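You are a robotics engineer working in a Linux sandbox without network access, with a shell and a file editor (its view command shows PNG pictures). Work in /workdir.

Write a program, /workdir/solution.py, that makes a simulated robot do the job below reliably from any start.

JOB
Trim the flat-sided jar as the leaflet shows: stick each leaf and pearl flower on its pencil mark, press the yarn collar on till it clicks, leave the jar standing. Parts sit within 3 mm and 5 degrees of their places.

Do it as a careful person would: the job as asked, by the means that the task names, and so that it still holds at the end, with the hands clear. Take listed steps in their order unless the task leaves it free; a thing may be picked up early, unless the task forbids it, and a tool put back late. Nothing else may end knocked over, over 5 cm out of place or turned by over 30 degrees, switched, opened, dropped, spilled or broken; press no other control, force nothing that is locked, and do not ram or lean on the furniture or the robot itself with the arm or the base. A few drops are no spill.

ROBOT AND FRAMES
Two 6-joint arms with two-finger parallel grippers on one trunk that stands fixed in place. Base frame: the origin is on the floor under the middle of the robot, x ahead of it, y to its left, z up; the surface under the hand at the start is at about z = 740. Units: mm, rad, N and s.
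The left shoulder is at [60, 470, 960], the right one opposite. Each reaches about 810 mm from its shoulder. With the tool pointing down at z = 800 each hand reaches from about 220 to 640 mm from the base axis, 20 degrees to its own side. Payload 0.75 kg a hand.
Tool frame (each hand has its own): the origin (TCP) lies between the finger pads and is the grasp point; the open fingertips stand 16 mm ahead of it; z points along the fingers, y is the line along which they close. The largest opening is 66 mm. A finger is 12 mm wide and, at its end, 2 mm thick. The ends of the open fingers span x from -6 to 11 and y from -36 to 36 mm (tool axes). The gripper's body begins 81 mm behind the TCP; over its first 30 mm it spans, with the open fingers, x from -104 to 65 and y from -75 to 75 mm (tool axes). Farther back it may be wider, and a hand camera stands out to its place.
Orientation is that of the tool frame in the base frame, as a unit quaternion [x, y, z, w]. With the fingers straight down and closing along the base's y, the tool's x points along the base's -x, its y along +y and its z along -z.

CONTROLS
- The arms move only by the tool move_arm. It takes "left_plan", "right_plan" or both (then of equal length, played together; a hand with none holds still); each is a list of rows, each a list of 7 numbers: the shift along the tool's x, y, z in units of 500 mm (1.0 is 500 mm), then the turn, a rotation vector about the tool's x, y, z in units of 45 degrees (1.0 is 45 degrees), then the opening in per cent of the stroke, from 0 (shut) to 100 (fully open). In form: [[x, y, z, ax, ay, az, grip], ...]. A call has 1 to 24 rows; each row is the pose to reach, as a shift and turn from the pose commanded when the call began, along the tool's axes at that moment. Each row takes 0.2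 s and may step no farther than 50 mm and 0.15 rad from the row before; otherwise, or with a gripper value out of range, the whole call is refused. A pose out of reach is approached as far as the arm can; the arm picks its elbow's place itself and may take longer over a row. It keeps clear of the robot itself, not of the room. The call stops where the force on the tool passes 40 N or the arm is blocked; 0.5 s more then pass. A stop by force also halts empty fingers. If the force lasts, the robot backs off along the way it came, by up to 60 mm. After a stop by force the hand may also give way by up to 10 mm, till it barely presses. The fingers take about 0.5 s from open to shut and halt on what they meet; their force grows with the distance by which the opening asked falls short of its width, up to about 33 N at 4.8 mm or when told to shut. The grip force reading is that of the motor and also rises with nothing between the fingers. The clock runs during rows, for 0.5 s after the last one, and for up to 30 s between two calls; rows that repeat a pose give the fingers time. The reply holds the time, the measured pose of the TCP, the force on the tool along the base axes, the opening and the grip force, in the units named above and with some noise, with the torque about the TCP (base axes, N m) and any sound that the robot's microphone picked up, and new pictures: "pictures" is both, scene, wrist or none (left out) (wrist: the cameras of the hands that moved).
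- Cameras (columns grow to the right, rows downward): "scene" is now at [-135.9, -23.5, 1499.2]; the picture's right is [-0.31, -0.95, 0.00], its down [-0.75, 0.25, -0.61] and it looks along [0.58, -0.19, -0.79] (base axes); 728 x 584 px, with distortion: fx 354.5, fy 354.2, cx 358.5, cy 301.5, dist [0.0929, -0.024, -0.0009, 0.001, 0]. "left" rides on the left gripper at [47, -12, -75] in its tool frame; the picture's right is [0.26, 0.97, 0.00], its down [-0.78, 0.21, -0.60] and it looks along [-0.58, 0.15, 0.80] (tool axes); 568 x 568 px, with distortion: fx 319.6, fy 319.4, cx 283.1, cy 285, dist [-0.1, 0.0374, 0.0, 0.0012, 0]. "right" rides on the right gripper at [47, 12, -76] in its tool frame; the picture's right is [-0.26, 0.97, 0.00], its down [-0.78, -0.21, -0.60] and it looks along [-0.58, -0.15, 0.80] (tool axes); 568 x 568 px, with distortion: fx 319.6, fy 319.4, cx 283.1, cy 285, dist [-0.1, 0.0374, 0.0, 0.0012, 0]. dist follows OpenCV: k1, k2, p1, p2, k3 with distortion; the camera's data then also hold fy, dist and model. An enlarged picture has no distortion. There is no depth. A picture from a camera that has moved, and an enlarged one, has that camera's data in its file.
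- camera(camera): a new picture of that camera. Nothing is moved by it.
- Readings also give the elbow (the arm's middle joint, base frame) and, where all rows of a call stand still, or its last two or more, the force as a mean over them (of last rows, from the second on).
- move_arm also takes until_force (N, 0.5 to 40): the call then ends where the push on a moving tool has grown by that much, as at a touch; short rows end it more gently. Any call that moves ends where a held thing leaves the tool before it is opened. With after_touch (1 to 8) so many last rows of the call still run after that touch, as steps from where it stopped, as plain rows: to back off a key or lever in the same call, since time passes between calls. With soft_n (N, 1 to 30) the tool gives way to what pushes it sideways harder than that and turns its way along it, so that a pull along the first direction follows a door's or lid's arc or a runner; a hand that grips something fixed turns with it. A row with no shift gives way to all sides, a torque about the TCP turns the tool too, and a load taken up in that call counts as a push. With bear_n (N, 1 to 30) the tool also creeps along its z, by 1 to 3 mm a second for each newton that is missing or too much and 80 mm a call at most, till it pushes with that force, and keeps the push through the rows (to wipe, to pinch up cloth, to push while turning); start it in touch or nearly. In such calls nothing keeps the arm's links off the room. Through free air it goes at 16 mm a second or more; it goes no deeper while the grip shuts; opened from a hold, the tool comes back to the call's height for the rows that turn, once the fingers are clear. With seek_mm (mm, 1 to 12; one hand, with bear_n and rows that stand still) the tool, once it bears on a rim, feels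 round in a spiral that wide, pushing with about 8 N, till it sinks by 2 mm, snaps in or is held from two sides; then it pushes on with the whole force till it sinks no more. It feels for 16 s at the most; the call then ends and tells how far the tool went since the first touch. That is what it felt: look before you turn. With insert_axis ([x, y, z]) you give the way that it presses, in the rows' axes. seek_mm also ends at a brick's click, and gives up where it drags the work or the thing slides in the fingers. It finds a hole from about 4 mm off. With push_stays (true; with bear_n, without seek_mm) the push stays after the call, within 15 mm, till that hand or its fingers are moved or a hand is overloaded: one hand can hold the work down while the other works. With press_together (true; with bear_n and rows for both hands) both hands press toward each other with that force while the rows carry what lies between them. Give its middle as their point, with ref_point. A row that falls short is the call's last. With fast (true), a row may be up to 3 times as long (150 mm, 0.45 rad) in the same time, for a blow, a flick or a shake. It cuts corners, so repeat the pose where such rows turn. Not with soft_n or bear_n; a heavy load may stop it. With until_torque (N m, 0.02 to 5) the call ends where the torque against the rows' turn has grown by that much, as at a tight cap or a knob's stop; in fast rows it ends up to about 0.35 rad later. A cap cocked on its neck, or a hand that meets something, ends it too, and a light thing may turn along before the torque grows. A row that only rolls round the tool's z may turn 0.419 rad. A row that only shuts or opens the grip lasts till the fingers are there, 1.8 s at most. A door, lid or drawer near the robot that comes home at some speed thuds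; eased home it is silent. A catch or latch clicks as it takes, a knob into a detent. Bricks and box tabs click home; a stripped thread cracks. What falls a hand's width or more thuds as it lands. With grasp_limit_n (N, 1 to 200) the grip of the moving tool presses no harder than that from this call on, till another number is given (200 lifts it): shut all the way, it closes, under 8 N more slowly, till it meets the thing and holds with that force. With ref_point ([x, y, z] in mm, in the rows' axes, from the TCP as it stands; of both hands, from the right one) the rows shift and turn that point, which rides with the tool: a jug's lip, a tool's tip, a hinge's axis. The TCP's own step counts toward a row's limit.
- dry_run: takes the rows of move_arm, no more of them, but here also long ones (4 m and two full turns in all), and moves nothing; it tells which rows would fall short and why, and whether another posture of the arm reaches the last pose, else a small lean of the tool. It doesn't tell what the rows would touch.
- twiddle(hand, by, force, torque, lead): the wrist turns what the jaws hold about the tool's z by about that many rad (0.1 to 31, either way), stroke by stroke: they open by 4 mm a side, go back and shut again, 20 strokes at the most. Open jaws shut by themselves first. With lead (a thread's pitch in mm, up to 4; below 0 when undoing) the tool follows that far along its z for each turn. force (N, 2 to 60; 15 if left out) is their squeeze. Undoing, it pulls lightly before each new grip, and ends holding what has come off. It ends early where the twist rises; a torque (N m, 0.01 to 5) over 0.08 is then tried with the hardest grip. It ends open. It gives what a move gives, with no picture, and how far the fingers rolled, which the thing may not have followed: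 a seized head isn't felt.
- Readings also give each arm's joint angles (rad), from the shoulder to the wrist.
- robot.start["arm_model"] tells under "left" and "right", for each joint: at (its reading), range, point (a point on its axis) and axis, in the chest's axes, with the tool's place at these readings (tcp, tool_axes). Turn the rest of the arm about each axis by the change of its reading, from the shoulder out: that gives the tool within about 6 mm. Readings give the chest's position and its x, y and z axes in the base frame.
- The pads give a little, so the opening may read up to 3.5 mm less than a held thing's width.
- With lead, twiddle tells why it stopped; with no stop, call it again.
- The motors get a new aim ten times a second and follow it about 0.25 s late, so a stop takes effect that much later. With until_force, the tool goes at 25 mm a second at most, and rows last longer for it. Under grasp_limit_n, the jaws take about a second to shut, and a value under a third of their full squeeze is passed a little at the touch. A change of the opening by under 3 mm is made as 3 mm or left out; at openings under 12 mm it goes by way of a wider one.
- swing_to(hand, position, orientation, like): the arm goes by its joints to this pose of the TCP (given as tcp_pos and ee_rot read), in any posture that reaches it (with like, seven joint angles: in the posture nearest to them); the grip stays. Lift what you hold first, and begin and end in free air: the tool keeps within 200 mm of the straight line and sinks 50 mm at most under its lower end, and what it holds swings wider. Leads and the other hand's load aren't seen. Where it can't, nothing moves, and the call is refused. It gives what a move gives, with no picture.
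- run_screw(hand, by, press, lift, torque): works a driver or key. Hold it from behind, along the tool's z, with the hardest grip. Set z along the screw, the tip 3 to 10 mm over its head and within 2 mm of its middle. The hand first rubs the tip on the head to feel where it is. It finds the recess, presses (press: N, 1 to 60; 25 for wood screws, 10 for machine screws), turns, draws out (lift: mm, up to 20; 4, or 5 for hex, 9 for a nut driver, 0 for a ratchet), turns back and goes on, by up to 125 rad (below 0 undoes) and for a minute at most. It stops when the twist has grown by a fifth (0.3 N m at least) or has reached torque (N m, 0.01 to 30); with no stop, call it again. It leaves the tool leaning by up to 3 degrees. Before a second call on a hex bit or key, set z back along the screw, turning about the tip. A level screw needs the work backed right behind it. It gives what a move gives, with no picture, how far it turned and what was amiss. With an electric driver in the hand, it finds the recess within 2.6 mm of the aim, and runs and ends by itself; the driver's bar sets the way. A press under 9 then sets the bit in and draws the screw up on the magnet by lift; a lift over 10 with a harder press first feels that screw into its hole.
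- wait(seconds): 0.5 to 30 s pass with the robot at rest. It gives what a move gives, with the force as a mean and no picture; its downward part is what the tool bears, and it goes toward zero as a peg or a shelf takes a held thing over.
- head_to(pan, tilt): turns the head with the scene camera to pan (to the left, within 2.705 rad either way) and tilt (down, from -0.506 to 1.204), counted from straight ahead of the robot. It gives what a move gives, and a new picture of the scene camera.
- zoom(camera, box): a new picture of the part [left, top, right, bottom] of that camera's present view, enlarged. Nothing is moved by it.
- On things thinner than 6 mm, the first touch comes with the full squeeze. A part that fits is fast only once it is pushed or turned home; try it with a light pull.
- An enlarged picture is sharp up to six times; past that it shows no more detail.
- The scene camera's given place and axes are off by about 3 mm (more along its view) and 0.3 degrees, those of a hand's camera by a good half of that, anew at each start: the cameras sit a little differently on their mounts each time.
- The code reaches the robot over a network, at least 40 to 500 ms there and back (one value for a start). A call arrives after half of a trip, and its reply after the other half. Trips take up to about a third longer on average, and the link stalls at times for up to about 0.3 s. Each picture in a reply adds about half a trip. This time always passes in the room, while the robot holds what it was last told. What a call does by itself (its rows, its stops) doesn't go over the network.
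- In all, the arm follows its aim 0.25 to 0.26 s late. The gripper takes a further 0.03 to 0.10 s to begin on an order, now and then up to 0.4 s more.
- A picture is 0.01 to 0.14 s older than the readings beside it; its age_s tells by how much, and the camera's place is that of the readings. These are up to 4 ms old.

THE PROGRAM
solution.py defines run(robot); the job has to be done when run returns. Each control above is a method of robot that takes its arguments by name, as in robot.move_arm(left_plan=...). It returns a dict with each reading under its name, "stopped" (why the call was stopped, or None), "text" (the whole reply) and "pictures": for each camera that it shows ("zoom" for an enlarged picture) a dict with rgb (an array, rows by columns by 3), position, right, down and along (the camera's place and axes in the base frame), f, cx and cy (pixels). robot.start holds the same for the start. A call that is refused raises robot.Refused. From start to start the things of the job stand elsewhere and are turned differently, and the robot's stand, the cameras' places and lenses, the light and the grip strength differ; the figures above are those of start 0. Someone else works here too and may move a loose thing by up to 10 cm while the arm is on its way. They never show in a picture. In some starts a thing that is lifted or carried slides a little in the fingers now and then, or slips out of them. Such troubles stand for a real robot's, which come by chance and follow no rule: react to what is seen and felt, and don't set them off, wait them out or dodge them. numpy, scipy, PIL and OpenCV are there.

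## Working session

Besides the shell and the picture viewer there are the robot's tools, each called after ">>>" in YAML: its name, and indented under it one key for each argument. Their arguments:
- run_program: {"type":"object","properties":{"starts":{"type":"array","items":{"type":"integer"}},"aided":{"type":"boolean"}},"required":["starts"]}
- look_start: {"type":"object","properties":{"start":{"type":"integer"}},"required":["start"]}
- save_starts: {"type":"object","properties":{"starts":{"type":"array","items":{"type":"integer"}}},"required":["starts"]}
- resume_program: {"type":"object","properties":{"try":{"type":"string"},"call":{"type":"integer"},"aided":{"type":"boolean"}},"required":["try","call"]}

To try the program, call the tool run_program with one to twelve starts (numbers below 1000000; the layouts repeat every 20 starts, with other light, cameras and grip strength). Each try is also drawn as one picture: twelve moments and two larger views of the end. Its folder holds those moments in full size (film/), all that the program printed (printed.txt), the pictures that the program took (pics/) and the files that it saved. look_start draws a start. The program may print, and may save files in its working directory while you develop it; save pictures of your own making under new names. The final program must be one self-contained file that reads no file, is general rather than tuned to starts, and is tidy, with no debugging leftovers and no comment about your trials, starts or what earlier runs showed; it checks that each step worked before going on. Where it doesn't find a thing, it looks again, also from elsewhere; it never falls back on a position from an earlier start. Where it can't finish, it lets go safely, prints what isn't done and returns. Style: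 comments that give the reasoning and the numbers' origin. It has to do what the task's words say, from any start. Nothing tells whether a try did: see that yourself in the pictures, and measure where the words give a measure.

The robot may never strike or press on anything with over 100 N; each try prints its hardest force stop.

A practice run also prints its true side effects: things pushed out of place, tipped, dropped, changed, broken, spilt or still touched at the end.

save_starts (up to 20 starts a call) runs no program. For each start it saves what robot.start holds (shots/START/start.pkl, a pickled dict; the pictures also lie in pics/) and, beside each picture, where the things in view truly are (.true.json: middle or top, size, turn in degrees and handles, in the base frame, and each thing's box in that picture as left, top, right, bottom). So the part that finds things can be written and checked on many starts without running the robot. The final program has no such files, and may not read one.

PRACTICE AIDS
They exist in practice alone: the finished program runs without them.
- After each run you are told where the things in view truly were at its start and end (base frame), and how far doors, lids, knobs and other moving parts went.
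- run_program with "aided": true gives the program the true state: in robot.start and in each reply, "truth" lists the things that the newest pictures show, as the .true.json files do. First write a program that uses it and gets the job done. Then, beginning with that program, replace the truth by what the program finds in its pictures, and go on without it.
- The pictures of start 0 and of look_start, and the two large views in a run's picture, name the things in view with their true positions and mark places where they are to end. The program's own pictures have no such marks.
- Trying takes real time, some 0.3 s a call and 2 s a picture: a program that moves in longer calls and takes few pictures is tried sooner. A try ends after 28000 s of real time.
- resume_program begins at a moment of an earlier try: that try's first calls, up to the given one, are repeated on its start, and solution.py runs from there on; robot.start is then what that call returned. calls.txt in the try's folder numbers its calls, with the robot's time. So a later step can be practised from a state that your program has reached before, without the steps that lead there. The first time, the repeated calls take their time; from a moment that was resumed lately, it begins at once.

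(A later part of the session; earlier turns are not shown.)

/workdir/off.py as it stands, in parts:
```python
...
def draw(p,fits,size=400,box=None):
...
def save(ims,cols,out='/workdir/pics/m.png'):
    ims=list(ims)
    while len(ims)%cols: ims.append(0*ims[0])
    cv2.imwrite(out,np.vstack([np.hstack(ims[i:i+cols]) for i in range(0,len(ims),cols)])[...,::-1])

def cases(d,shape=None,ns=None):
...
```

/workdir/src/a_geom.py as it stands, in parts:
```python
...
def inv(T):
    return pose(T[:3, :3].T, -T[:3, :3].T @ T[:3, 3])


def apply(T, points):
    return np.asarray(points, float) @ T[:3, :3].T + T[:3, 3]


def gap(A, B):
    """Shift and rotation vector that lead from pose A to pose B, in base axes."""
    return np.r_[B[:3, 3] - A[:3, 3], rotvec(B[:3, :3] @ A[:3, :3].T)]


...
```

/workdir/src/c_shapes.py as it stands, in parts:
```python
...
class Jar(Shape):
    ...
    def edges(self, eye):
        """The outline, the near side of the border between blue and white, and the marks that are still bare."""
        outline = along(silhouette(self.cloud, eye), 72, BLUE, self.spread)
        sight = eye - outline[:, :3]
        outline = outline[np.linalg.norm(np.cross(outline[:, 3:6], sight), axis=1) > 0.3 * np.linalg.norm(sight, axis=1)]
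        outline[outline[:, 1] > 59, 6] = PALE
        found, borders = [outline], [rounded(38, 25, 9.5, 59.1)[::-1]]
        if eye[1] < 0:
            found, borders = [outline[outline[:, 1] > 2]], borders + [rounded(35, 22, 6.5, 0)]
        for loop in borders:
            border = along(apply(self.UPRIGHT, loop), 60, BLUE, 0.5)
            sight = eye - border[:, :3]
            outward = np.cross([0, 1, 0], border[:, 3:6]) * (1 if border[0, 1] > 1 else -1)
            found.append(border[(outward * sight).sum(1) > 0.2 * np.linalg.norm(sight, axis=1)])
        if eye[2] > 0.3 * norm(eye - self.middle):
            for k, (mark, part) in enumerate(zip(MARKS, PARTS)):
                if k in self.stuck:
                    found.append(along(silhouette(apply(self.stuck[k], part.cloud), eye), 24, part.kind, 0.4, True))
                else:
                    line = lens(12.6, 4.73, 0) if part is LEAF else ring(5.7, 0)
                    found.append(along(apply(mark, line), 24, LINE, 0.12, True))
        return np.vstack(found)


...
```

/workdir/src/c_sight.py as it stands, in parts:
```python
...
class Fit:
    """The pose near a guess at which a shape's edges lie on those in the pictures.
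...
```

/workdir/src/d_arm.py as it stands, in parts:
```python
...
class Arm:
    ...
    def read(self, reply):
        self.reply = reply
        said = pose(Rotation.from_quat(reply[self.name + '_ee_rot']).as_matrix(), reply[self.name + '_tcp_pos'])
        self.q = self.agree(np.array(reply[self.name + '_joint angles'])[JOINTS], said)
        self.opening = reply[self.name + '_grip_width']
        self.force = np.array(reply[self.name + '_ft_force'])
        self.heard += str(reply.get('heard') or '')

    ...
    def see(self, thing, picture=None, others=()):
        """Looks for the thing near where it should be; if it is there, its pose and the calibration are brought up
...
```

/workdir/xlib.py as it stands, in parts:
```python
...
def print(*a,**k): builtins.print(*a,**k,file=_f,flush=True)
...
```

```bash
cd /workdir; cat src/c_sight.py; cat t.py off.py
```

```text
def ramp(x, low, high):
    return np.clip((x - low) / (high - low), 0, 1)


def likeness(kind, tints):
    blue, green, light = np.moveaxis(tints, -1, 0)
    if kind == BLUE:
        return ramp(blue, 0.1, 0.3)
    if kind == NAVY:
        return ramp(blue, 0.1, 0.35) * ramp(green - 0.25 * blue, 0.15, 0.0)
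    if kind == WOOD:
        return ramp(blue, -0.2, -0.35) * ramp(green, 0.5, 0.3)
    return ramp(abs(blue), 0.4, 0.25) * ramp(green, -0.25, -0.12) * ramp(light, 3.9, 4.2)


def contrast(kind, inner, outer):
    """How strongly two sides differ where the inner one has the thing's colour. Shadows count less than hues."""
    return np.sqrt((inner - outer) ** 2 @ np.float32([1, 0.5, 0.4])) * likeness(kind, inner)


def edges_in(picture, shape, T):
    """A shape's edge points in the base frame, their outward normals across the line of sight, kinds and errors."""
    eye = picture.T[:3, 3]
    rows = shape.edges(apply(inv(T), eye))
    points = apply(T, rows[:, :3])
    normals = np.cross(rows[:, 3:6] @ T[:3, :3].T, eye - points)
    return points, normals / np.linalg.norm(normals, axis=1)[:, None], rows[:, 6], rows[:, 7], rows[:, 8] > 0


def slide(picture, shape, guesses, reach):
    """Slides each guessed pose level over the picture by up to `reach`: a map for each of how well its edges fit."""
    middle = apply(guesses[0], shape.middle)
    plane = inv(picture.T) @ shift(*middle)
    cell, m = shape.cell, int(reach / shape.cell)
    outlines = []
    for T in guesses:
        points, normals, kinds, _, _ = edges_in(picture, shape, T)
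        a, b = (on_plane(plane, apply(inv(picture.T), p))[:, :2] for p in (points, points + 0.1 * normals))
        ways = np.round(np.arctan2(*(b - a).T[::-1]) * 8 / np.pi) % 16
        outlines.append(np.round(np.c_[a / cell, ways, kinds]).astype(int)[kinds != LINE])
    n = m + min(max(abs(o[:, :2]).max() for o in outlines), 150) + 2
    X, Y = np.meshgrid(*[np.arange(-n, n + 1.0)] * 2)
    uv = picture.project(middle + np.dstack([X, Y, 0 * X]) * cell)
    flat, clear = sample(picture.tints(middle, 0.5 * cell), uv), picture.shows(uv).astype(np.float32)
    maps = {}
    for way, kind in {tuple(row) for o in outlines for row in o[:, 2:]}:
        step = 1.6 * np.array([np.cos(way * np.pi / 8), np.sin(way * np.pi / 8)])
        inner, outer = (sample(flat, np.dstack([X, Y]) + n + side * step) for side in (-1, 1))
        strength = contrast(kind, inner, outer)
        maps[way, kind] = np.where(clear, strength / (strength + 0.3), 0.15)
    return np.array([sum(maps[way, kind][n + y - m:n + y + m + 1, n + x - m:n + x + m + 1]
                         for x, y, way, kind in o if max(abs(x), abs(y)) <= n - m) / len(o) + np.zeros((2 * m + 1,) * 2, np.float32)
                     for o in outlines])


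def search(picture, shape, guesses, reach):
    """The best (score, pose) at each good place within `reach` of the guesses, the best place first."""
    scores, cell = slide(picture, shape, guesses, reach), shape.cell
    best, apart, m = scores.max(0), 2 * int(0.5 * shape.radius / cell) + 1, scores.shape[1] // 2
    peaks = np.argwhere((best == cv2.dilate(best, np.ones((apart, apart)))) & (best > 0.2))
    return sorted(((best[y, x], shift((x - m) * cell, (y - m) * cell, 0) @ guesses[scores[:, y, x].argmax()])
                   for y, x in peaks), key=lambda found: -found[0])


def measure(picture, shape, T, width):
    """Looks `width` mm to both sides of each edge point for the true edge, or pencil line, in the picture."""
    points, normals, kinds, spreads, face = edges_in(picture, shape, T)
    offsets, found, visible = np.zeros(len(points)), np.zeros(len(points), bool), np.zeros(len(points), bool)
    for kind, fine in set(zip(kinds, face)):
        if fine and width > 4.5:
            continue
        rows = np.flatnonzero((kinds == kind) & (face == fine))
        side = max(0.7 if fine else 0.35 * width, 0.4, 1.5 * picture.grain(T[:3, 3]))
        t = np.linspace(-1, 1, 41) * (min(width, 2.5) if fine else width)
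        uv = [picture.project(points[rows, None] + (t + s)[:, None] * normals[rows, None]) for s in (-side, 0, side)]
        inner, on, outer = (sample(picture.tints(T[:3, 3], 0.15 if kind == LINE else 0.4 * side), u) for u in uv)
        if kind == LINE:
            strength = np.minimum(inner, outer)[..., 2] - on[..., 2]
        else:
            strength = contrast(kind, inner, outer)
        shown = picture.shows(uv[0]) & picture.shows(uv[2])
        strength = gaussian_filter1d(strength * shown, 1.5, axis=1)
        j = (strength * (1 - 0.3 * (t / t[-1]) ** 2)).argmax(1)
        top = strength[np.arange(len(rows)), j, None]
        weights = np.maximum(strength - 0.6 * top, 0) * (abs(t - t[j, None]) < 1.2 * side) + 1e-9
        offsets[rows] = weights @ t / weights.sum(1)
        visible[rows] = shown[:, 14:27].all(1)
        found[rows] = visible[rows] & (top[:, 0] > (0.05 if kind == LINE else 0.1)) & (j > 0) & (j < 40)
    return points, normals, kinds, spreads, face, offsets, found, visible


def facing(picture, T):
    """The cosine of the angle at which the camera sees the z side of a frame."""
    eye = apply(inv(T), picture.T[:3, 3])
    return eye[2] / norm(eye)


def petal_turn(picture, T):
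    """By how many degrees a flower's pearls are turned from its x axis: they are lighter than the gaps between."""
    points = np.array([ring(r, 4, 60) for r in (3.5, 4.5, 5.5)])
    uv = picture.project(apply(T, points))
    light, shown = sample(picture.tints(T[:3, 3], 0.3), uv)[..., 2], picture.shows(uv)
    light = (light - gaussian_filter1d(light, 5, mode='wrap')) * shown
    wave = (light * np.exp(5j * np.arctan2(points[..., 1], points[..., 0]))).sum() / max(shown.sum(), 1)
    return np.degrees(np.angle(wave)) / 5, abs(wave)


def glitter(picture, T):
    """The fine pattern of light and dark on the face of a leaf, in steps of 0.3 mm."""
    x, y = np.meshgrid(np.arange(-9, 9.1, 0.3), np.arange(-3.3, 3.4, 0.3))
    light = sample(picture.tints(T[:3, 3], 0.2), picture.project(apply(T, np.dstack([x, y, 0 * x + 4]))))[..., 2]
    return light - cv2.GaussianBlur(light, (0, 0), 5)


def alike(pattern, other):
    """The correlation of two such patterns, either end first and shifted by up to 0.9 mm."""
    return max(cv2.matchTemplate(pattern, np.ascontiguousarray(other[3:-3, 3:-3][::way, ::way]), cv2.TM_CCOEFF_NORMED).max()
               for way in (1, -1))


class Fit:
    """The pose near a guess at which a shape's edges lie on those in the pictures.

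    `spread` says how far the guess may be off: a shift of the shape's middle and a turn about it, in base axes.
    """

    def __init__(self, pictures, shape, guess, spread, widths=(4, 2.5, 1.5, 1, 0.7)):
        self.shape, self.T = shape, guess
        spread, swell = np.r_[spread, 0.5 * shape.spread], 0.0
        for width in shape.cell * np.array(widths):
            points, normals, kinds, errors, face, offsets, found, visible = (
                np.concatenate(part) for part in zip(*[measure(p, shape, self.T, width) for p in pictures]))
            before, middle = self.T, apply(self.T, shape.middle)
            H = np.c_[normals, np.cross(points - middle, normals), kinds != LINE]
            gone = np.r_[gap(guess @ shift(*shape.middle), before @ shift(*shape.middle)), 0]
            errors = np.maximum(errors, np.where(face, 0.35, 0.25) * (width - shape.cell))
            x = np.r_[np.zeros(6), swell]
            for scale in (6, 4, 3, 2, 2, 2):
                weights = found / errors ** 2 / (1 + ((offsets - H @ x) / (scale * errors)) ** 2) ** 2 / 3
                information, pull = H.T @ (weights[:, None] * H), H.T @ (weights * offsets)
                x = np.linalg.solve(information + np.diag(spread ** -2), pull - gone / spread ** 2)
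            swell = x[6]
            self.T = shift(*x[:3]) @ about(before, middle, turn(x[3:6]))
        hits = found & (abs(offsets - H @ x) < 2 * errors + 0.1)
        self.share, self.face = (hits[rows].sum() / max(visible[rows].sum(), 20) for rows in (~face, face))
        self.face_shown = visible[face].sum() >= 20
        self.swell = swell
        loose = np.r_[50, 50, 50, 0.5, 0.5, 0.5, spread[6]] ** -2
        self.covariance = np.linalg.inv(information + np.diag(loose))[:6, :6]
        self.pearls = 1.0
        if shape in PARTS:
            ray = self.T[:3, 3] - pictures[-1].T[:3, 3]
            self.covariance[:3, :3] += np.outer(ray, ray) * 0.05 ** 2
        if shape is FLOWER and facing(pictures[-1], self.T) > 0.3:
            angle, self.pearls = petal_turn(pictures[-1], self.T)
            self.T = self.T @ pose(rot_z(angle))
            self.covariance[5] = self.covariance[:, 5] = 0
            self.covariance[5, 5] = 0.02 ** 2

    @property
    def good(self):
        if self.face_shown:
            return self.face > 0.55 and self.share > 0.45
        return self.share > 0.7 and self.pearls > 0.015


def about(T, point, R):
    """The pose T turned by R about a point."""
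    return shift(*point) @ pose(R) @ shift(*-point) @ T


def spun(T, shape, angles):
    return [about(T, apply(T, shape.middle), rot_z(angle)) for angle in angles]


def unsure(picture, shape, guesses):
    """More guesses, for a camera that may be rolled by 8 degrees and 15 mm nearer or farther than it is thought."""
    middle = apply(guesses[0], shape.middle)
    ray = (middle - picture.T[:3, 3]) / norm(middle - picture.T[:3, 3])
    return [shift(*ray * depth) @ about(T, middle, turn(ray * np.radians(roll)))
            for T in guesses for depth in (0, -13, 13) for roll in (0, -4, 4, -8, 8)]


def scan(picture, shape, guesses, middle, half, tile):
    """Searches a rectangle tile by tile, since a thing's outline changes with the direction it is seen from."""
    found = []
    xs, ys = (m + (np.arange(n) - (n - 1) / 2) * 2 * h / n
              for m, h in zip(middle, half) for n in [int(np.ceil(2 * h / tile))])
    for x in xs:
        for y in ys:
            there = [shift(*np.r_[(x, y) - apply(T, shape.middle)[:2], 0]) @ T for T in guesses]
            if picture.inside(picture.project(apply(there[0], shape.middle)), -tile / 2 / picture.grain(there[0][:3, 3])):
                found += search(picture, shape, there, 0.55 * tile)
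    distinct = []
    for score, T in sorted(found, key=lambda found: -found[0]):
        if all(norm(apply(T, shape.middle) - apply(other, shape.middle)) > 0.7 * shape.radius for _, other in distinct):
            distinct.append((score, T))
    return distinct


def recognise(picture, shape, expected, spread, reach, others=()):
    """The fit of a shape that is within about `spread` (shift and turn) and at most `reach` of a pose; or None."""
    loose = 2 * spread + [2, 2, 0, 0, 0, 0.1]
    big = isinstance(shape, Jar)
    if big and reach < 25:
        fit = Fit([picture], shape, expected, loose)
        if fit.good:
            return fit
    angles = np.arange(-90, 90, 7.5)
    guesses = spun(expected, shape, [0] if shape is FLOWER else angles[abs(angles) < 8 + 170 * spread[5]])
    if big and norm(spread[3:5]) > 0.025:
        guesses = unsure(picture, shape, [expected])
    found = [T for _, T in search(picture, shape, guesses, reach) if all(norm(gap(T, other)[:2]) > 7 for other in others)]
    for T in found[:3]:
        fit = Fit([picture], shape, T, loose, (6, 4, 2.5, 1.5, 1, 0.7) if big else (4, 2.5, 1.5, 1, 0.7))
        if fit.good:
            return fit
    return None


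def crossing(sights, near):
    """Where lines of sight (picture, point on the line) cross, or `near` as far as they leave that open; and the
    widest miss."""
    lines = [(point, point - picture.T[:3, 3]) for picture, point in sights]
    lines = [(point, np.eye(3) - np.outer(way, way) / (way @ way)) for point, way in lines]
    middle = near + np.linalg.solve(sum(A for _, A in lines) + 0.002 * np.eye(3), sum(A @ (point - near) for point, A in lines))
    return middle, max(norm(A @ (middle - point)) for point, A in lines)


def fit_freely(pictures, shape, middle):
    """The pose of a thing that may be turned any way, from pictures that agree on its middle, and a mark for it: the
    share of its edges that fit. Slanted outlines tell little about a small thing's tilt, so it counts for much if
    the steepest view shows it flat. Nearly all things touch one of the levels."""
    guesses = [shape.posed(R, middle) for R in attitudes(shape, 10)]
    order = np.argsort(-sum(slide(picture, shape, guesses, 2.5 * shape.cell).max((1, 2)) for picture in pictures))
    flat = [i for i in order if abs(guesses[i][2, 2]) > 0.999]
    above = Fit(pictures[:1], shape, guesses[flat[0]], [3, 3, 1, 1e-4, 1e-4, 0.3])
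    bonus = 0.25 if above.share > 0.85 and abs(facing(pictures[0], above.T)) > 0.92 else 0.05
    options = []
    for guess, slack, bonus in [(above.T, 1e-4, bonus)] + [(guesses[i], 0.3, 0) for i in order[:3]]:
        fit = Fit(pictures, shape, guess, [3, 3, 3, slack, slack, 0.3])
        sink = min(LEVELS - apply(fit.T, shape.cloud)[:, 2].min(), key=abs)
        dbg('     option', fit.T[:3, 2], f'{sink:.1f} {fit.share:.2f} {above.share:.2f}')
        options.append((fit.share + bonus, shift(0, 0, sink) @ fit.T) if abs(sink) < 5 else (fit.share + bonus - 0.1, fit.T))
    return max(options, key=lambda option: option[0])


def mottling(picture, T):
    """How unevenly light the top of a flower is round its middle, leaving out the even slope of a shadow."""
    points = np.array([ring(r, 5.6, 30) for r in (1, 2, 3)])
    light = sample(picture.tints(T[:3, 3], 0.3), picture.project(apply(T, points)))[..., 2].ravel()
    plane = points.reshape(-1, 3)
    return (light - plane @ np.linalg.lstsq(plane, light, rcond=None)[0]).std()


from off import *
ims=[]
for run,ns in (('066_start125',[323,449,344]),('066_start133',[227,358,432])):
  for c,p,sh in cases(run,'JAR',ns):
    f=Fit([p],sh,c['expected'],2*c['spread']+[2,2,0,0,0,.1]); ims.append(draw(p,[f],400))
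    print(c['n'],c['found'] is not None,gap(c['expected'],f.T)[:3],f.share,f.face,f.face_shown,list(sh.stuck))
save(ims,3)
import glob,sys,os
for f in sorted(glob.glob('/workdir/src/[a-w]_*.py')): exec(open(f).read())
exec(open('/workdir/src/dev.py').read().replace("open('dbg.txt', 'w')","sys.stdout"))
import json,time
class R: pass
def load(n):
    r=R(); r.start=pickle.load(open(f'/workdir/shots/{n}/start.pkl','rb'))
    th={}
    for c in('scene','left','right'):
        for t in json.load(open(f'/workdir/shots/{n}/pics/000_{c}.true.json'))['things']: th[(t['name'],tuple(t['centre']))]=t
    return r,list(th.values())
def replies(d): return [r for n,k,r in records(glob.glob(f'/workdir/runs/{d}*')[0]) if r and r['pictures'] and n!='start']
def pic(r): return Picture(list(unpack(r)['pictures'].values())[0])
def draw(p,fits,size=400,box=None):
    im=p.rgb.copy(); im[p.clear<.5]=im[p.clear<.5]//2+np.uint8([40,0,40]); s=3; im=cv2.resize(im,None,fx=s,fy=s,interpolation=cv2.INTER_CUBIC); U=[]
    for f in fits:
        P,N,K,S,_,O,F,V=measure(p,f.shape,f.T,f.shape.cell); U.append(p.project(P))
    if box and U:
        u=np.vstack(U); c=(u.min(0)+u.max(0))/2*s; h=np.ptp(u,axis=0).max()*s*box/2
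    else: c=np.array(im.shape[1::-1])/2; h=c.max()
    k=size/(2*h); im=cv2.warpAffine(cv2.GaussianBlur(im,(0,0),max(.4/k,.3)),np.array([[k,0,(h-c[0])*k],[0,k,(h-c[1])*k]]),(size,size))
    for f in fits:
        P,N,K,S,_,O,F,V=measure(p,f.shape,f.T,f.shape.cell)
        for u,ok in zip((((p.project(P)+.5)*s-.5)+h-c)*k,F&(abs(O-f.swell*(K!=LINE))<2*S+.1)): cv2.circle(im,tuple(int(round(x)) for x in u),1,(0,255,0) if ok else (255,0,0),-1)
    return im
def save(ims,cols,out='/workdir/pics/m.png'):
    ims=list(ims)
    while len(ims)%cols: ims.append(0*ims[0])
    cv2.imwrite(out,np.vstack([np.hstack(ims[i:i+cols]) for i in range(0,len(ims),cols)])[...,::-1])

def cases(d,shape=None,ns=None):
    d=glob.glob(f'/workdir/runs/{d}*')[0]; C=[c for c in pickle.load(open(d+'/see.pkl','rb')) if shape in(None,c['shape']) and (ns is None or c['n'] in ns)]
    want={c['n'] for c in C}; R={i:r for i,(n,k,r) in enumerate(records(d)) if i in want}
    for c in C:
        p=pic(R[c['n']]); p.T=c['T']; p.cast=c['cast']; p.clear=cv2.imdecode(c['clear'],0).astype(np.float32)
        sh=Jar() if c['shape']=='JAR' else globals()[c['shape']]
        if c['shape']=='JAR':
            sh.stuck=c['stuck']
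            if '/023_' in d:
                sh.stuck={k:shift(0,1,0)@T for k,T in sh.stuck.items()}
                for key in('expected','found'): c[key]=None if c[key] is None else c[key]@shift(0,-1,0)
        yield c,p,sh
def exams(d):
    d=glob.glob(f'/workdir/runs/{d}*')[0]; C=pickle.load(open(d+'/exam.pkl','rb'))
    want={p['n'] for c in C for p in c['pics']}; R={i:r for i,(n,k,r) in enumerate(records(d)) if i in want}
    for c in C:
        P=[]
        for q in c['pics']:
            p=pic(R[q['n']]); p.T=q['T']; p.cast=q['cast']; p.clear=cv2.imdecode(q['clear'],0).astype(np.float32); p.n=q['n']; P.append(p)
        yield c,P,globals()[c['shape']]
```

```bash
cd /workdir; cat > t.py <<'E'
from off import *
ims=[]
for run,ns in (('066_start125',[323,344,365]),('066_start133',[227,254,308,358,432,479])):
  for c,p,sh in cases(run,'JAR',ns):
    f=Fit([p],sh,c['expected'],2*c['spread']+[2,2,0,0,0,.1]); ims.append(draw(p,[f],500))
    g=Fit([p],sh,c['expected'],2*c['spread']+[2,2,0,0,0,.1],(2.5,1.5,1,.7))
    print(c['n'],c['found'] is not None,gap(c['expected'],f.T)[:3].round(1),round(f.share,2),round(f.face,2),f.face_shown,list(sh.stuck),apply(inv(c['expected']),p.T[:3,3]).round(), c['spread'].round(2),'|',gap(c['expected'],g.T)[:3].round(1),round(g.share,2),round(g.face,2))
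save(ims,3)
E
python3 t.py
```

```text
323 False [ 3.6 -0.4  0.5] 0.56 0.43 True [0, 2, 1, 3, 4, 5] [  4. -17. 134.] [3.14 3.1  0.73 0.   0.   0.03] | [-0.5 -0.8  0.8] 1.0 1.0
344 False [ 3.9 -4.4 -0.4] 0.93 0.25 True [0, 2, 1, 3, 4, 5] [ 20. -22. 133.] [3.13 3.11 0.73 0.   0.   0.03] | [ 1.4 -0.1  0.8] 1.0 0.97
365 False [ 3.3 -4.2 -0.6] 0.85 0.29 True [0, 2, 1, 3, 4, 5] [  6. -19. 133.] [3.13 3.1  0.73 0.   0.   0.03] | [ 0.8 -0.3  0.8] 1.0 0.98
227 False [ 2.2 -3.5  0.4] 0.97 0.12 True [0, 1, 2, 3, 4] [-32. -17. 134.] [0.83 0.77 0.71 0.   0.   0.  ] | [-0.  -0.3  0.2] 0.94 0.99
254 False [ 2.7 -3.3  0.4] 0.97 0.13 True [0, 1, 2, 3, 4] [-33. -17. 134.] [0.87 0.87 0.72 0.   0.   0.  ] | [ 0.6 -0.   0.1] 0.94 1.0
308 False [ 2.5 -3.5  0.1] 0.93 0.1 True [0, 1, 2, 3, 4] [-33. -18. 131.] [0.83 0.82 0.71 0.   0.   0.01] | [ 0.2  0.2 -0. ] 0.93 0.98
358 False [3.1 3.4 0.1] 0.35 0.11 True [0, 1, 2, 3, 4] [-33. -16. 138.] [3.14 3.11 0.72 0.   0.   0.03] | [-1.2 -1.1  0.5] 0.71 1.0
432 False [ 2.1 -4.9 -0.9] 0.85 0.24 True [0, 1, 2, 3, 4, 5] [  0. -18. 134.] [0.92 0.82 0.7  0.   0.   0.01] | [-0.2 -1.1  0.8] 0.93 0.95
479 False [ 2.7 -4.  -1. ] 0.79 0.17 True [0, 1, 2, 3, 4, 5] [ -1. -18. 135.] [0.88 0.87 0.7  0.   0.   0.  ] | [ 0.5 -0.3  0.7] 0.96 0.94
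```

View /workdir/pics/m.png

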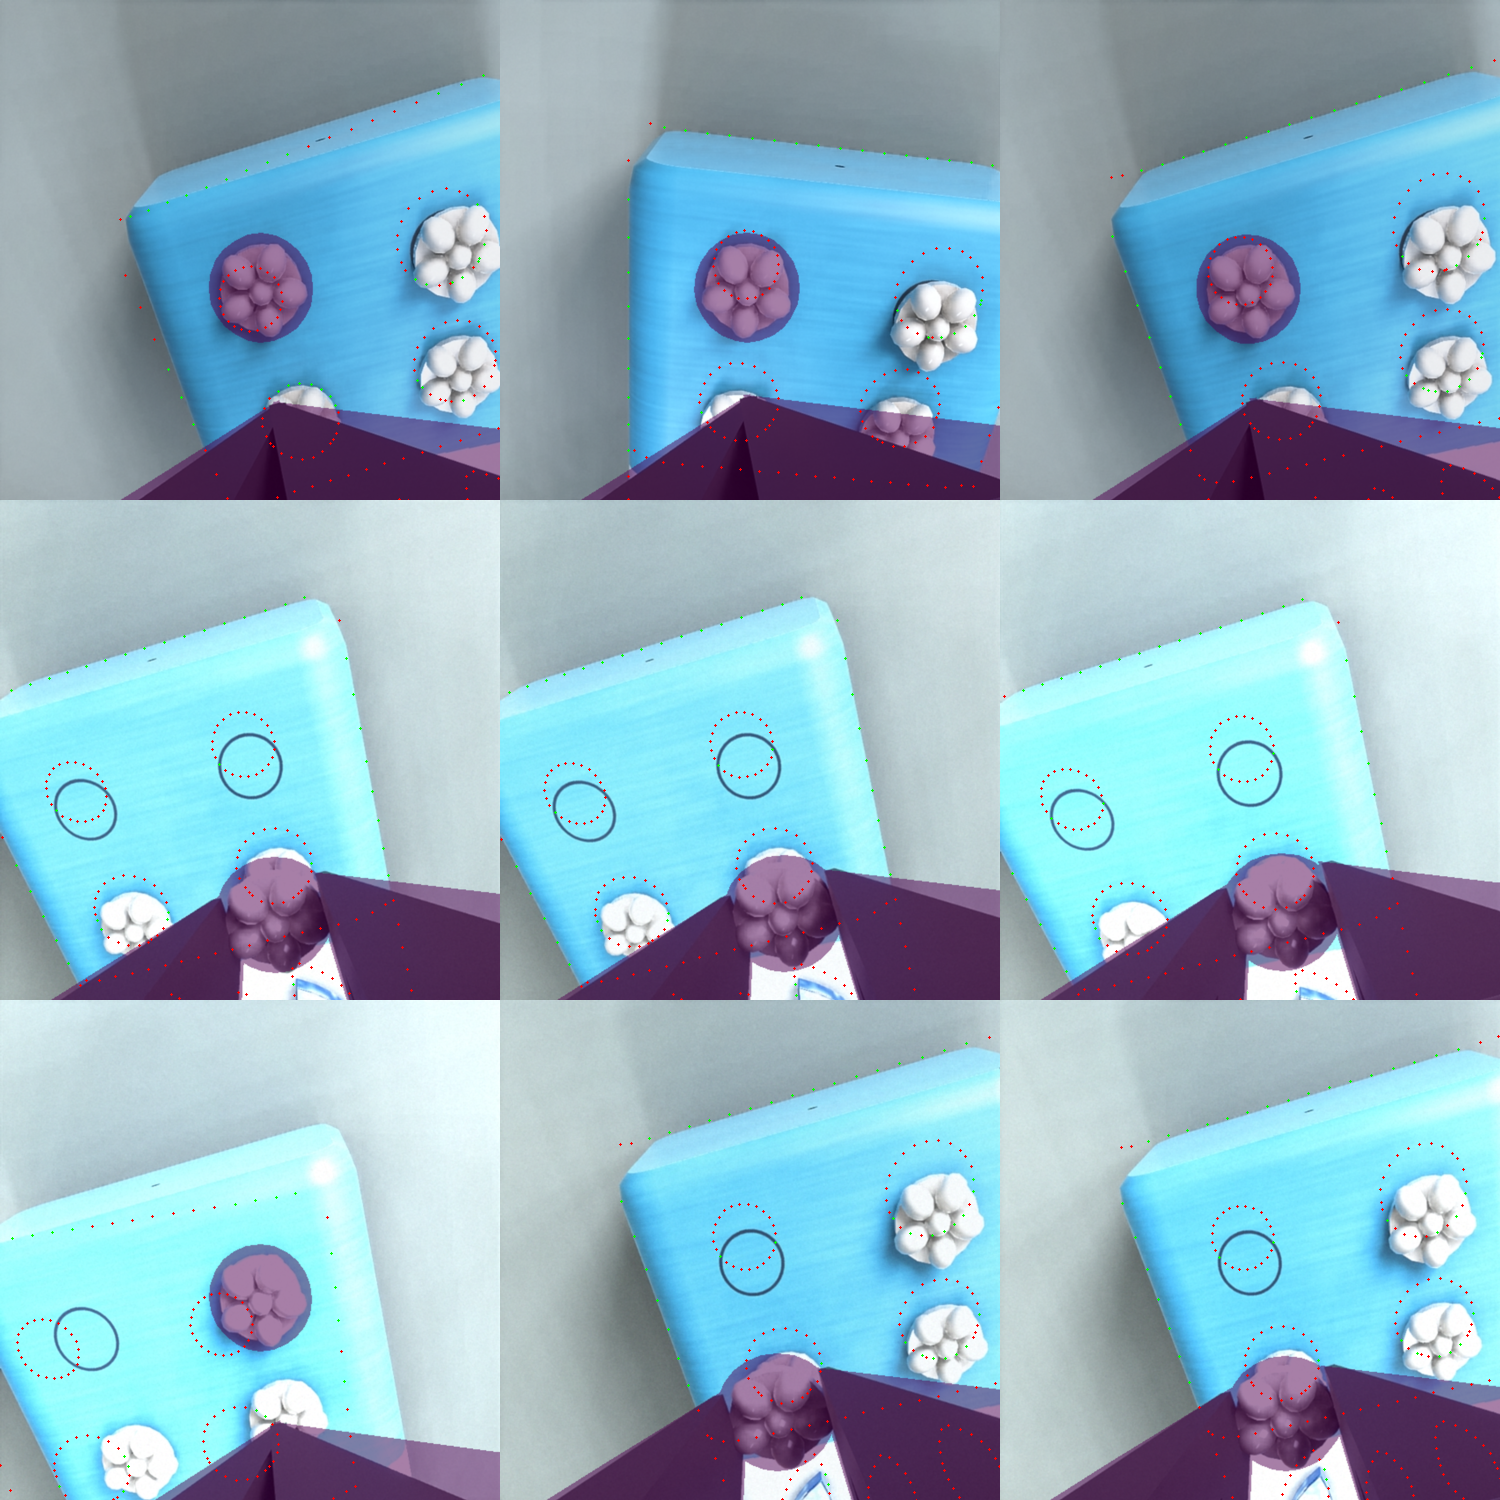

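```bash
cd /workdir; ls runs/*/see.pkl; cat rp.py; sed -n 1,381p src/d_arm.py
```

```text
runs/023_start21/see.pkl
runs/023_start22/see.pkl
runs/023_start23/see.pkl
runs/023_start24/see.pkl
runs/025_start69/see.pkl
runs/025_start80/see.pkl
runs/032_start100/see.pkl
runs/032_start102/see.pkl
runs/032_start106/see.pkl
runs/032_start107/see.pkl
runs/032_start108/see.pkl
runs/032_start109/see.pkl
runs/039_start106/see.pkl
runs/039_start112/see.pkl
runs/065_start3/see.pkl
runs/066_start125/see.pkl
runs/066_start131/see.pkl
runs/066_start132/see.pkl
runs/066_start133/see.pkl
runs/066_start136/see.pkl
# replays a run with its own solution.py and stores the arguments of each recognise call in see.pkl
import sys,glob,os,pickle,runpy
for a in sys.argv[1:]:
    d=os.path.abspath(glob.glob(f'/workdir/runs/{a}*')[0]); os.makedirs('/tmp/rp%d'%os.getpid(),exist_ok=True); os.chdir('/tmp/rp%d'%os.getpid())
    G={}; exec(open(d+'/solution.py').read(),G); out=[]; old=G['recognise']
    class N: Refused=RuntimeError
    rob=G['Rec'](N(),d,10**6)
    def rec(p,shape,T,spread,reach,*o):
        f=old(p,shape,T,spread,reach,*o)
        out.append(dict(n=rob.n,T=p.T.copy(),clear=G['cv2'].imencode('.png',p.clear.astype('uint8'))[1],cast=p.cast,shape={G['LEAF']:'LEAF',G['FLOWER']:'FLOWER',G['COLLAR']:'COLLAR'}.get(shape,'JAR'),stuck=dict(getattr(shape,'stuck',{})),expected=T,spread=spread,reach=reach,found=f and f.T)); return f
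    G['recognise']=rec; G['print']=lambda *a:0
    try: G['Job'](rob).work()
    except Exception as e: print(a,repr(e))
    pickle.dump(out,open(d+'/see.pkl','wb')); print(a,len(out),rob.n)
JOINTS = [0, 1, 3, 4, 5, 6]
LAG = np.array([[-4.5, -27, -12, -4, -6, -4], [4.5, -5, 4, 4, 4, 4]]) * 1e-3
RUN_IN = np.array([-12, -10, -15, -15, 10, -15]) * 1e-3
BODY = np.array([(-104, 15, -100), (-104, -15, -100), (0, 75, -60), (0, -75, -60), (65, 0, -85),
                 (45, 0, -200), (-45, 0, -200), (0, 45, -200), (0, -45, -200)])
DRIFT = np.array([-0.9, 0, 0])
GIVE = np.array([0, 1 / 265, 1 / 227, 0, 0, 0])


class Trouble(Exception):
    """A step didn't work out."""


class Rest:
    """A spell in which a thing lies still: the first idea of its middle's pose, and how unsure its x, y, z (mm) and
    heading (rad) are."""

    def __init__(self, prior, spread):
        self.prior, self.spread = prior, np.array(spread, float)


class Thing:
    def __init__(self, shape, T, spread):
        self.shape = shape
        self.put(T, spread)

    def put(self, T, spread):
        self.T, self.rest = T, Rest(T @ shift(*self.shape.middle), spread)

    @property
    def middle(self):
        return apply(self.T, self.shape.middle)


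class Arm:
    def __init__(self, robot, name):
        self.robot, self.name = robot, name
        start = robot.start
        model = start['arm_model'][name]
        chest = np.array([0, 0, start['chest position'][2]])
        self.zero = np.array(model['at'])[JOINTS]
        self.limits = np.array(model['range'])[JOINTS]
        self.axes = np.array(model['axis'])[JOINTS]
        self.axes /= np.linalg.norm(self.axes, axis=1)[:, None]
        self.points = np.array(model['point'])[JOINTS] + chest
        self.home = pose(Rotation.from_matrix(np.array(model['tool_axes']).T).as_matrix(), model['tcp'] + chest)
        self.offsets = np.zeros(6)
        self.bias = np.array([1, -5, -4, 3, -1, 1]) * 1e-3
        self.habit = np.zeros(2)
        self.held, self.heard, self.parked = None, '', False
        self.read(start)
        self.aim, self.in_step = self.q + LAG.mean(0), False
        self.grip = 100.0
        self.lens = Picture(start['pictures'][name])
        self.cast = self.lens.grey_cast()
        self.mount = self.given_mount = inv(self.fk(self.q)[0]) @ self.lens.T
        self.tilt = np.zeros(3)
        self.rests, self.sights, self.covariance = {}, [], None

    def fk(self, q):
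        R, t = np.eye(3), np.zeros(3)
        axes, points = np.empty((6, 3)), np.empty((6, 3))
        for i, (axis, point) in enumerate(zip(self.axes, self.points)):
            axes[i], points[i] = R @ axis, R @ point + t
            R = R @ turn(axis * (q[i] - self.zero[i]))
            t = points[i] - R @ point
        T = pose(R, t) @ self.home
        return T, np.vstack([np.cross(axes, T[:3, 3] - points).T, axes.T])

    def spare(self, q):
        return np.minimum(q - self.limits[:, 0], self.limits[:, 1] - q)

    def ik(self, T, q):
        """Joint readings near q at which the tool truly is at T, or None."""
        q = q + self.offsets
        weight = np.r_[1, 1, 1, 300, 300, 300]
        for _ in range(40):
            now, J = self.fk(q)
            e, J = gap(now, T) * weight, J * weight[:, None]
            if abs(e).max() < 0.01:
                q = q - self.offsets
                return q if self.spare(q).min() > 0.012 else None
            step = np.linalg.solve(J.T @ J + np.eye(6), J.T @ e)
            q = q + step * min(1, 0.4 / max(abs(step).max(), 1e-9))
        return None

    def posture(self, T):
        """The joints for the pose T with the elbow up and the wrist bent down, or None."""
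        d = T[:3, 3] - 200 * T[:3, 2] - self.points[1]
        reach = norm(d)
        if reach > 598:
            return None
        bend = np.arccos(reach / 606)
        mirror = self.axes[0, 2]
        q = np.array([mirror * np.arctan2(d[1], d[0]), 1.385 - bend - np.arcsin(d[2] / reach), 2 * bend + 0.195, 0, 0, 0])
        wrist = Rotation.from_matrix(self.fk(q)[0][:3, :3].T @ T[:3, :3])
        q[3:] = wrist.as_euler('ZYZ') * [mirror, 1, mirror]
        q = self.ik(T, q)
        if q is None or q[4] < 0.3 or (apply(self.fk(q)[0], BODY) < [205, np.inf, 836]).all(1).any():
            return None
        return q

    def agree(self, q, said):
        """The joints near q that put the tool at the pose that was read: it has more digits than they have."""
        T, J = self.fk(q)
        weight = np.r_[10, 10, 10, 1500, 1500, 1500]
        return q + np.linalg.lstsq(np.vstack([J * weight[:, None], 1000 * np.eye(6)]),
                                   np.r_[gap(T, said) * weight, np.zeros(6)], rcond=None)[0]

    def read(self, reply):
        self.reply = reply
        said = pose(Rotation.from_quat(reply[self.name + '_ee_rot']).as_matrix(), reply[self.name + '_tcp_pos'])
        self.q = self.agree(np.array(reply[self.name + '_joint angles'])[JOINTS], said)
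        self.opening = reply[self.name + '_grip_width']
        self.force = np.array(reply[self.name + '_ft_force'])
        self.heard += str(reply.get('heard') or '')

    @property
    def tool(self):
        return self.fk(self.q + self.offsets)[0]

    def camera_at(self, q):
        return self.fk(q + self.offsets)[0] @ self.mount @ pose(turn(self.tilt))

    def look(self, box=None):
        if box is None:
            picture = Picture(self.robot.camera(camera=self.name)['pictures'][self.name], self.cast)
        else:
            picture = Picture(self.robot.zoom(camera=self.name, box=box)['pictures']['zoom'], self.cast)
        self.q = picture.q = self.agree(self.q, picture.T @ inv(self.given_mount))
        picture.T = self.camera_at(self.q)
        picture.clear = between_fingers(picture, self.mount, self.opening)
        return picture

    def look_at(self, points, margin):
        """An enlarged picture that holds the points with so many mm around them."""
        self.lens.T = self.camera_at(self.q)
        return self.look(self.lens.box(points, margin))

    def send(self, aims, **options):
        """Moves through joint aims. Rows count from the last command, so that is what is kept track of."""
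        path = [self.aim]
        for aim in aims:
            step = gap(self.fk(path[-1])[0], self.fk(aim)[0])
            n = int(max(norm(step[:3]) / 45, norm(step[3:]) / 0.135)) + 1
            path += list(np.linspace(path[-1], aim, n + 1)[1:])
        for first in range(1, len(path), 24):
            back, rows = inv(self.fk(self.aim)[0]), []
            for self.aim in path[first:first + 24]:
                step = back @ self.fk(self.aim)[0]
                rows.append([*map(float, np.r_[step[:3, 3] / 500, rotvec(step[:3, :3]) / (np.pi / 4)]), self.grip])
            self.read(self.robot.move_arm(**{self.name + '_plan': rows}, **options))
            if self.reply['stopped'] or 'out of reach' in self.reply['text']:
                self.aim, self.in_step = self.q + LAG.mean(0), False
                raise Trouble(f"the {self.name} arm fell short: {self.reply['stopped'] or 'out of reach'}")

    def solve(self, poses, q):
        qs = [q]
        for T in poses:
            q = self.ik(T, q)
            if q is None:
                return None
            qs.append(q)
        return np.array(qs)

    def postures(self, poses):
        """The joints for these poses, or None unless the tool can go through them without the wrist unwinding."""
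        qs = []
        for T in poses:
            q = self.posture(T)
            if q is None or (self.spare(q) < [0.045, 0.045, 0.045, 0.2, 0.045, 0.2]).any() or (qs and abs(q - qs[-1]).max() > 1.3):
                return None
            qs.append(q)
        return np.array(qs)

    def bearing(self, q, force):
        """How far the aims must lie beyond q for the tool to push down with this force (below 0: to bear a load)."""
        return -force * self.fk(q)[1][2] / 1000 * GIVE

    def follow(self, qs, load=0.0):
        if qs is None:
            raise Trouble(f"the way leads out of the {self.name} arm's reach")
        lag, aims = np.clip(self.aim - self.q, *LAG), []
        for step, q in zip(np.diff(qs, axis=0), qs[1:]):
            lag = np.where(step > 4e-4, LAG[1], np.where(step < -4e-4, LAG[0], lag))
            aims.append(q + lag + self.bearing(q, -load))
        self.send(aims)

    def move(self, T, step=20, load=0.0):
        """In a straight line to T."""
        start = self.tool
        d = gap(start, T)
        n = int(max(norm(d[:3]) / step, norm(d[3:]) / 0.09)) + 1
        self.follow(self.solve([between(start, T, (i + 1) / n) for i in range(n)], self.q), load)

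    def travel(self, T, over):
        """Through free air to T: up to the height `over`, across and down. The wrist turns by its joints."""
        goal = self.posture(T)
        if goal is None:
            raise Trouble(f"a pose is out of the {self.name} arm's reach")
        a, b = self.tool[:3, 3], T[:3, 3]
        if norm(a[:2] - b[:2]) < 25 and norm(gap(self.tool, T)[3:]) < 0.6:
            over = 0
        corners = np.array([[*a, 0], [*a[:2], max(a[2], over), 0], [*b[:2], max(b[2], over), 1], [*b, 1]])
        qs = [self.q]
        for first, last in zip(corners, corners[1:]):
            n = int(np.ceil(max(norm((last - first)[:3]) / 35, (last - first)[3] * abs(goal - self.q).max() / 0.1)))
            for point in np.linspace(first, last, n + 1)[1:]:
                seed = self.q + (goal - self.q) * point[3]
                q = self.ik(pose(self.fk(seed + self.offsets)[0][:3, :3], point[:3]), seed)
                qs.append(seed if q is None else q)
        self.parked = False
        self.follow(np.array(qs))
        if not self.in_step:
            self.swing(T)

    def settle(self, T):
        """Moves to T in a straight line, then aims off by what the joints miss it by; tells how far off it ends."""
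        self.move(raised(T, 2.5), step=12)
        goal = self.ik(T, self.q)
        for attempt in range(5):
            miss = norm(gap(T, self.tool)[:3])
            dbg('  settle', gap(T, self.tool)[:3], self.force)
            if goal is None or miss < 2.2 + 0.4 * attempt or norm(self.force) > 14:
                break
            self.send([self.aim + goal - self.q] * 2)
        return norm(gap(T, self.tool)[:3])

    def approach(self, T, within=1.0):
        """Comes down on T so that every joint arrives from the same side, again while the readings miss it.
        Gives the pose that the tool has come to, and whether it rests on something short of T."""
        q = self.ik(shift(*-DRIFT) @ T, self.q)
        if q is None:
            raise Trouble(f"a pose is out of the {self.name} arm's reach")
        J = self.fk(q + self.offsets)[1]
        up = np.linalg.solve(J, [0, 0, 7, 0, 0, 0])
        for attempt in range(4):
            aim = q + self.bias
            before = aim + 2 * up + RUN_IN - 0.7 * (LAG[1] - LAG[0]) * (RUN_IN < 0)
            lift = [self.aim + 2 * up] if self.tool[2, 3] < T[2, 3] + 8 else [(self.aim + before) / 2]
            self.send(lift + [before, before, aim + 2 * up + RUN_IN / 2, aim + 2 * up, aim + up, aim + up / 3, aim])
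            reached = shift(*DRIFT) @ self.tool
            miss = gap(T, reached)
            dbg('   approach', miss[:3], np.degrees(miss[3:]), np.round(self.bias * 1e3, 1), self.force)
            blocked = miss[2] > 1.8 and self.force[2] > 6
            if not blocked:
                self.bias -= 0.4 * np.linalg.solve(J, np.clip(miss, -2.5, 2.5) * [1, 1, 1, 0, 0, 1])
            if max(norm(miss[:2]), abs(miss[2])) < within * (1 + 0.2 * attempt) or (blocked and attempt):
                break
        return reached, blocked

    def push(self, force, ramp=8):
        """Presses straight down from where the tool rests, harder over so many rows, holds that for a second and
        eases off again. Tells how hard it pressed, and where the tool was then."""
        aim, more = self.aim.copy(), self.bearing(self.q, force)
        self.send([aim + more * min(row / ramp, 1) for row in range(1, ramp + 4)])
        pressed, T = self.force[2], self.tool
        self.send([aim + more / 2, aim])
        return pressed, T

    def swing(self, T):
        q = self.posture(T)
        T = self.fk(q)[0]
        self.read(self.robot.swing_to(hand=self.name, position=T[:3, 3].tolist(),
                                      orientation=Rotation.from_matrix(T[:3, :3]).as_quat().tolist(),
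                                      like=np.insert(q, 2, 0).tolist()))
        self.aim, self.in_step = q, True

    def jaws(self, opening, force=200):
        self.grip = float(np.clip(opening / 0.655, 0, 100))
        self.send([self.aim] * 2, grasp_limit_n=force)

    def outward(self, point):
        """The direction from the shoulder to the point, in degrees."""
        return np.degrees(np.arctan2(*(point - self.points[1])[1::-1]))

    def view(self, point, distance, lean, side=0, roll=0):
        """The tool's pose from which the camera sees the point just over the fingertips."""
        R = rot_z(self.outward(point) + side) @ rot_y(-lean) @ rot_z(roll) @ DOWN
        return pose(R, point - R @ [47 - 0.25 * distance, 0, distance - 75])

    def park(self):
        if not self.parked:
            self.travel(pose(DOWN, [300, np.sign(self.points[1, 1]) * 470, 1000]), 930)
            self.parked = True

    def find_mount(self):
        views = []
        for opening in (20, 66):
            self.jaws(opening)
            views.append((self.look([134, 70, 434, 370]), self.opening))
        mount, share = fit_mount(views, self.given_mount)
        dbg('mount', (inv(self.given_mount) @ mount)[:3, 3], share)
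        if share > 0.6:
            self.mount = mount
        return share > 0.6

    def landmark(self, rest):
        x = self.rests[rest]
        return pose(turn([0, 0, x[3]]) @ rest.prior[:3, :3], rest.prior[:3, 3] + x[:3])

    def sensitivity(self, rest, q, point):
        """How a sight of a landmark at this point changes with all the unknowns, and the covariance of the play."""
        tool, J = self.fk(q + self.offsets)
        camera = self.camera_at(q)
        H = np.zeros((6, 9 + 4 * len(self.rests)))
        H[:, :6] = np.vstack([J[:3] - skew(point - tool[:3, 3]) @ J[3:], J[3:]])
        H[:, 6:9] = np.vstack([-skew(point - camera[:3, 3]) @ camera[:3, :3], camera[:3, :3]])
        H[[0, 1, 2, 5], 9 + 4 * list(self.rests).index(rest) + np.arange(4)] = -1
        return H, H[:, :6] @ H[:, :6].T * 1e-6 + np.diag([0.04] * 3 + [1e-6] * 3)

    def calibrate(self):
        spread = np.concatenate([[0.03] * 6, [0.006] * 3, *[rest.spread for rest in self.rests]])
        for first in (True, False, False):
            x = np.concatenate([self.offsets, self.tilt, *self.rests.values()])
            rows, misses = [np.diag(1 / spread)], [x / spread]
            for rest, q, relative, covariance in self.sights:
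                seen = self.camera_at(q) @ relative
                H, play = self.sensitivity(rest, q, seen[:3, 3])
                whiten = np.linalg.inv(np.linalg.cholesky(covariance + play))
                miss = whiten @ gap(self.landmark(rest), seen)
                trust = 1 if first else 1 / np.sqrt(1 + miss @ miss / 30)
                rows.append(trust * whiten @ H)
                misses.append(trust * miss)
            A = np.vstack(rows)
            self.covariance = np.linalg.inv(A.T @ A)
            x = x - self.covariance @ A.T @ np.concatenate(misses)
            self.offsets, self.tilt = x[:6], x[6:9]
            self.rests = dict(zip(self.rests, x[9:].reshape(-1, 4)))

    def expect(self, thing, q):
        """The pose of the thing's middle as it should be met in the posture q, and the covariance of that."""
        if thing.rest not in self.rests:
            self.rests[thing.rest] = np.zeros(4)
            self.calibrate()
        middle = self.landmark(thing.rest)
        H, play = self.sensitivity(thing.rest, q, middle[:3, 3])
        return middle, H @ self.covariance @ H.T + play

    def doubt(self, thing, T):
        """By about how many mm the tool would miss the thing when sent to T."""
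        q = self.posture(T)
        return np.sqrt(np.trace(self.expect(thing, self.q if q is None else q)[1][:3, :3]))

    def see(self, thing, picture=None, others=()):
        """Looks for the thing near where it should be; if it is there, its pose and the calibration are brought up
        to date."""
        shape, centre = thing.shape, shift(*thing.shape.middle)
        middle, doubt = self.expect(thing, self.q)
        spread = np.sqrt(np.diag(doubt))
        expected, reach = middle @ inv(centre), min(3 * norm(spread[:3]) + 6, 50)
        picture = picture or self.look_at(apply(expected, shape.cloud), 0.6 * reach)
        fit = recognise(picture, shape, expected, spread, reach, others)
        if fit is None:
            dbg('  see', shape.kind, 'NOT FOUND', self.robot.n, expected[:3, 3], spread[:3])
            return None
        miss = gap(middle, fit.T @ centre)
        surprise = miss @ np.linalg.solve(doubt + fit.covariance, miss)
        dbg('  see', shape.kind, self.robot.n, 'miss', miss * [1, 1, 1, 57, 57, 57], 'sd', spread[:3], f'chi {surprise:.0f} share {fit.share:.2f} face {fit.face:.2f} swell {fit.swell:.2f} pearls {fit.pearls:.2f}')
        if norm(miss[3:5]) > 0.07 + 4 * norm(spread[3:5]):
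            return None
        if surprise > 35:
            moved = shift(*miss[:2], 0) @ about(expected, middle[:3, 3], turn([0, 0, miss[5]]))
            thing.put(moved, (15, 15, thing.rest.spread[2], 0.3))
            self.expect(thing, self.q)
        self.sights.append((thing.rest, picture.q, inv(picture.T) @ fit.T @ centre, fit.covariance))
        self.locate(thing)
        picture.T = self.camera_at(picture.q)
        return fit

    def locate(self, thing):
        """Brings the calibration up to date, and the thing's pose. The newest sight, which must be of this thing,
        also tells of the play that the arm has in its present posture."""
        self.calibrate()
        _, q, relative, covariance = self.sights[-1]
        middle = self.landmark(thing.rest)
        play = self.sensitivity(thing.rest, q, middle[:3, 3])[1]
        local = play @ np.linalg.solve(play + covariance, gap(middle, self.camera_at(q) @ relative))
        thing.T = pose(turn([0, 0, local[5]]) @ middle[:3, :3], middle[:3, 3] + local[:3]) @ shift(*-thing.shape.middle)
```

```bash
cd /workdir; cat > t2.py <<'E'
from off import *
import re
src=open('/workdir/src/c_shapes.py').read()
def variant(lim):
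    G=dict(globals()); exec(src.replace('if eye[1] < 0:',f'if eye[1] < {lim}:'),G); return G['Jar'].edges
E={0:variant(0),-40:variant(-40)}
res=[]
for d in sorted(glob.glob('/workdir/runs/0[36]*/see.pkl')):
  run=d.split('/')[-2]
  for c,p,sh in cases(run,'JAR'):
    eye=apply(inv(c['expected']),p.T[:3,3])
    if eye[1]>10 or c['reach']>=25: continue
    row=[run,c['n'],eye[1]]
    for lim in E:
        for w in ((4,2.5,1.5,1,.7),(2.5,1.5,1,.7)):
            sh.edges=lambda eye,lim=lim: E[lim](sh,eye)
            f=Fit([p],sh,c['expected'],2*c['spread']+[2,2,0,0,0,.1],w); row+=[f.good,f.share,f.face]
    res.append(row)
pickle.dump(res,open('/tmp/res.pkl','wb'))
A=np.array([r[2:] for r in res],float)
for lo,hi in ((-300,-80),(-80,-60),(-60,-40),(-40,-30),(-30,-20),(-20,-10),(-10,0),(0,10)):
    m=(A[:,0]>=lo)&(A[:,0]<hi); print(lo,hi,m.sum(),A[m,1:].mean(0).round(2) if m.any() else '')
E
time python3 t2.py
```

```text
-300 -80 0 
-80 -60 0 
-60 -40 0 
-40 -30 0 
-30 -20 3 [0.   0.8  0.21 1.   0.91 0.99 1.   1.   0.99 1.   1.   0.99]
-20 -10 88 [0.86 0.97 0.89 1.   0.99 0.99 0.92 0.97 0.92 1.   0.98 0.99]
-10 0 6 [1.   0.99 0.99 1.   0.99 0.99 1.   0.99 0.99 1.   0.99 0.99]
0 10 25 [0.96 0.97 0.94 0.92 0.94 0.91 0.96 0.97 0.94 0.92 0.94 0.91]
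real	0m32.485s
user	0m30.414s
sys	0m2.065s
```

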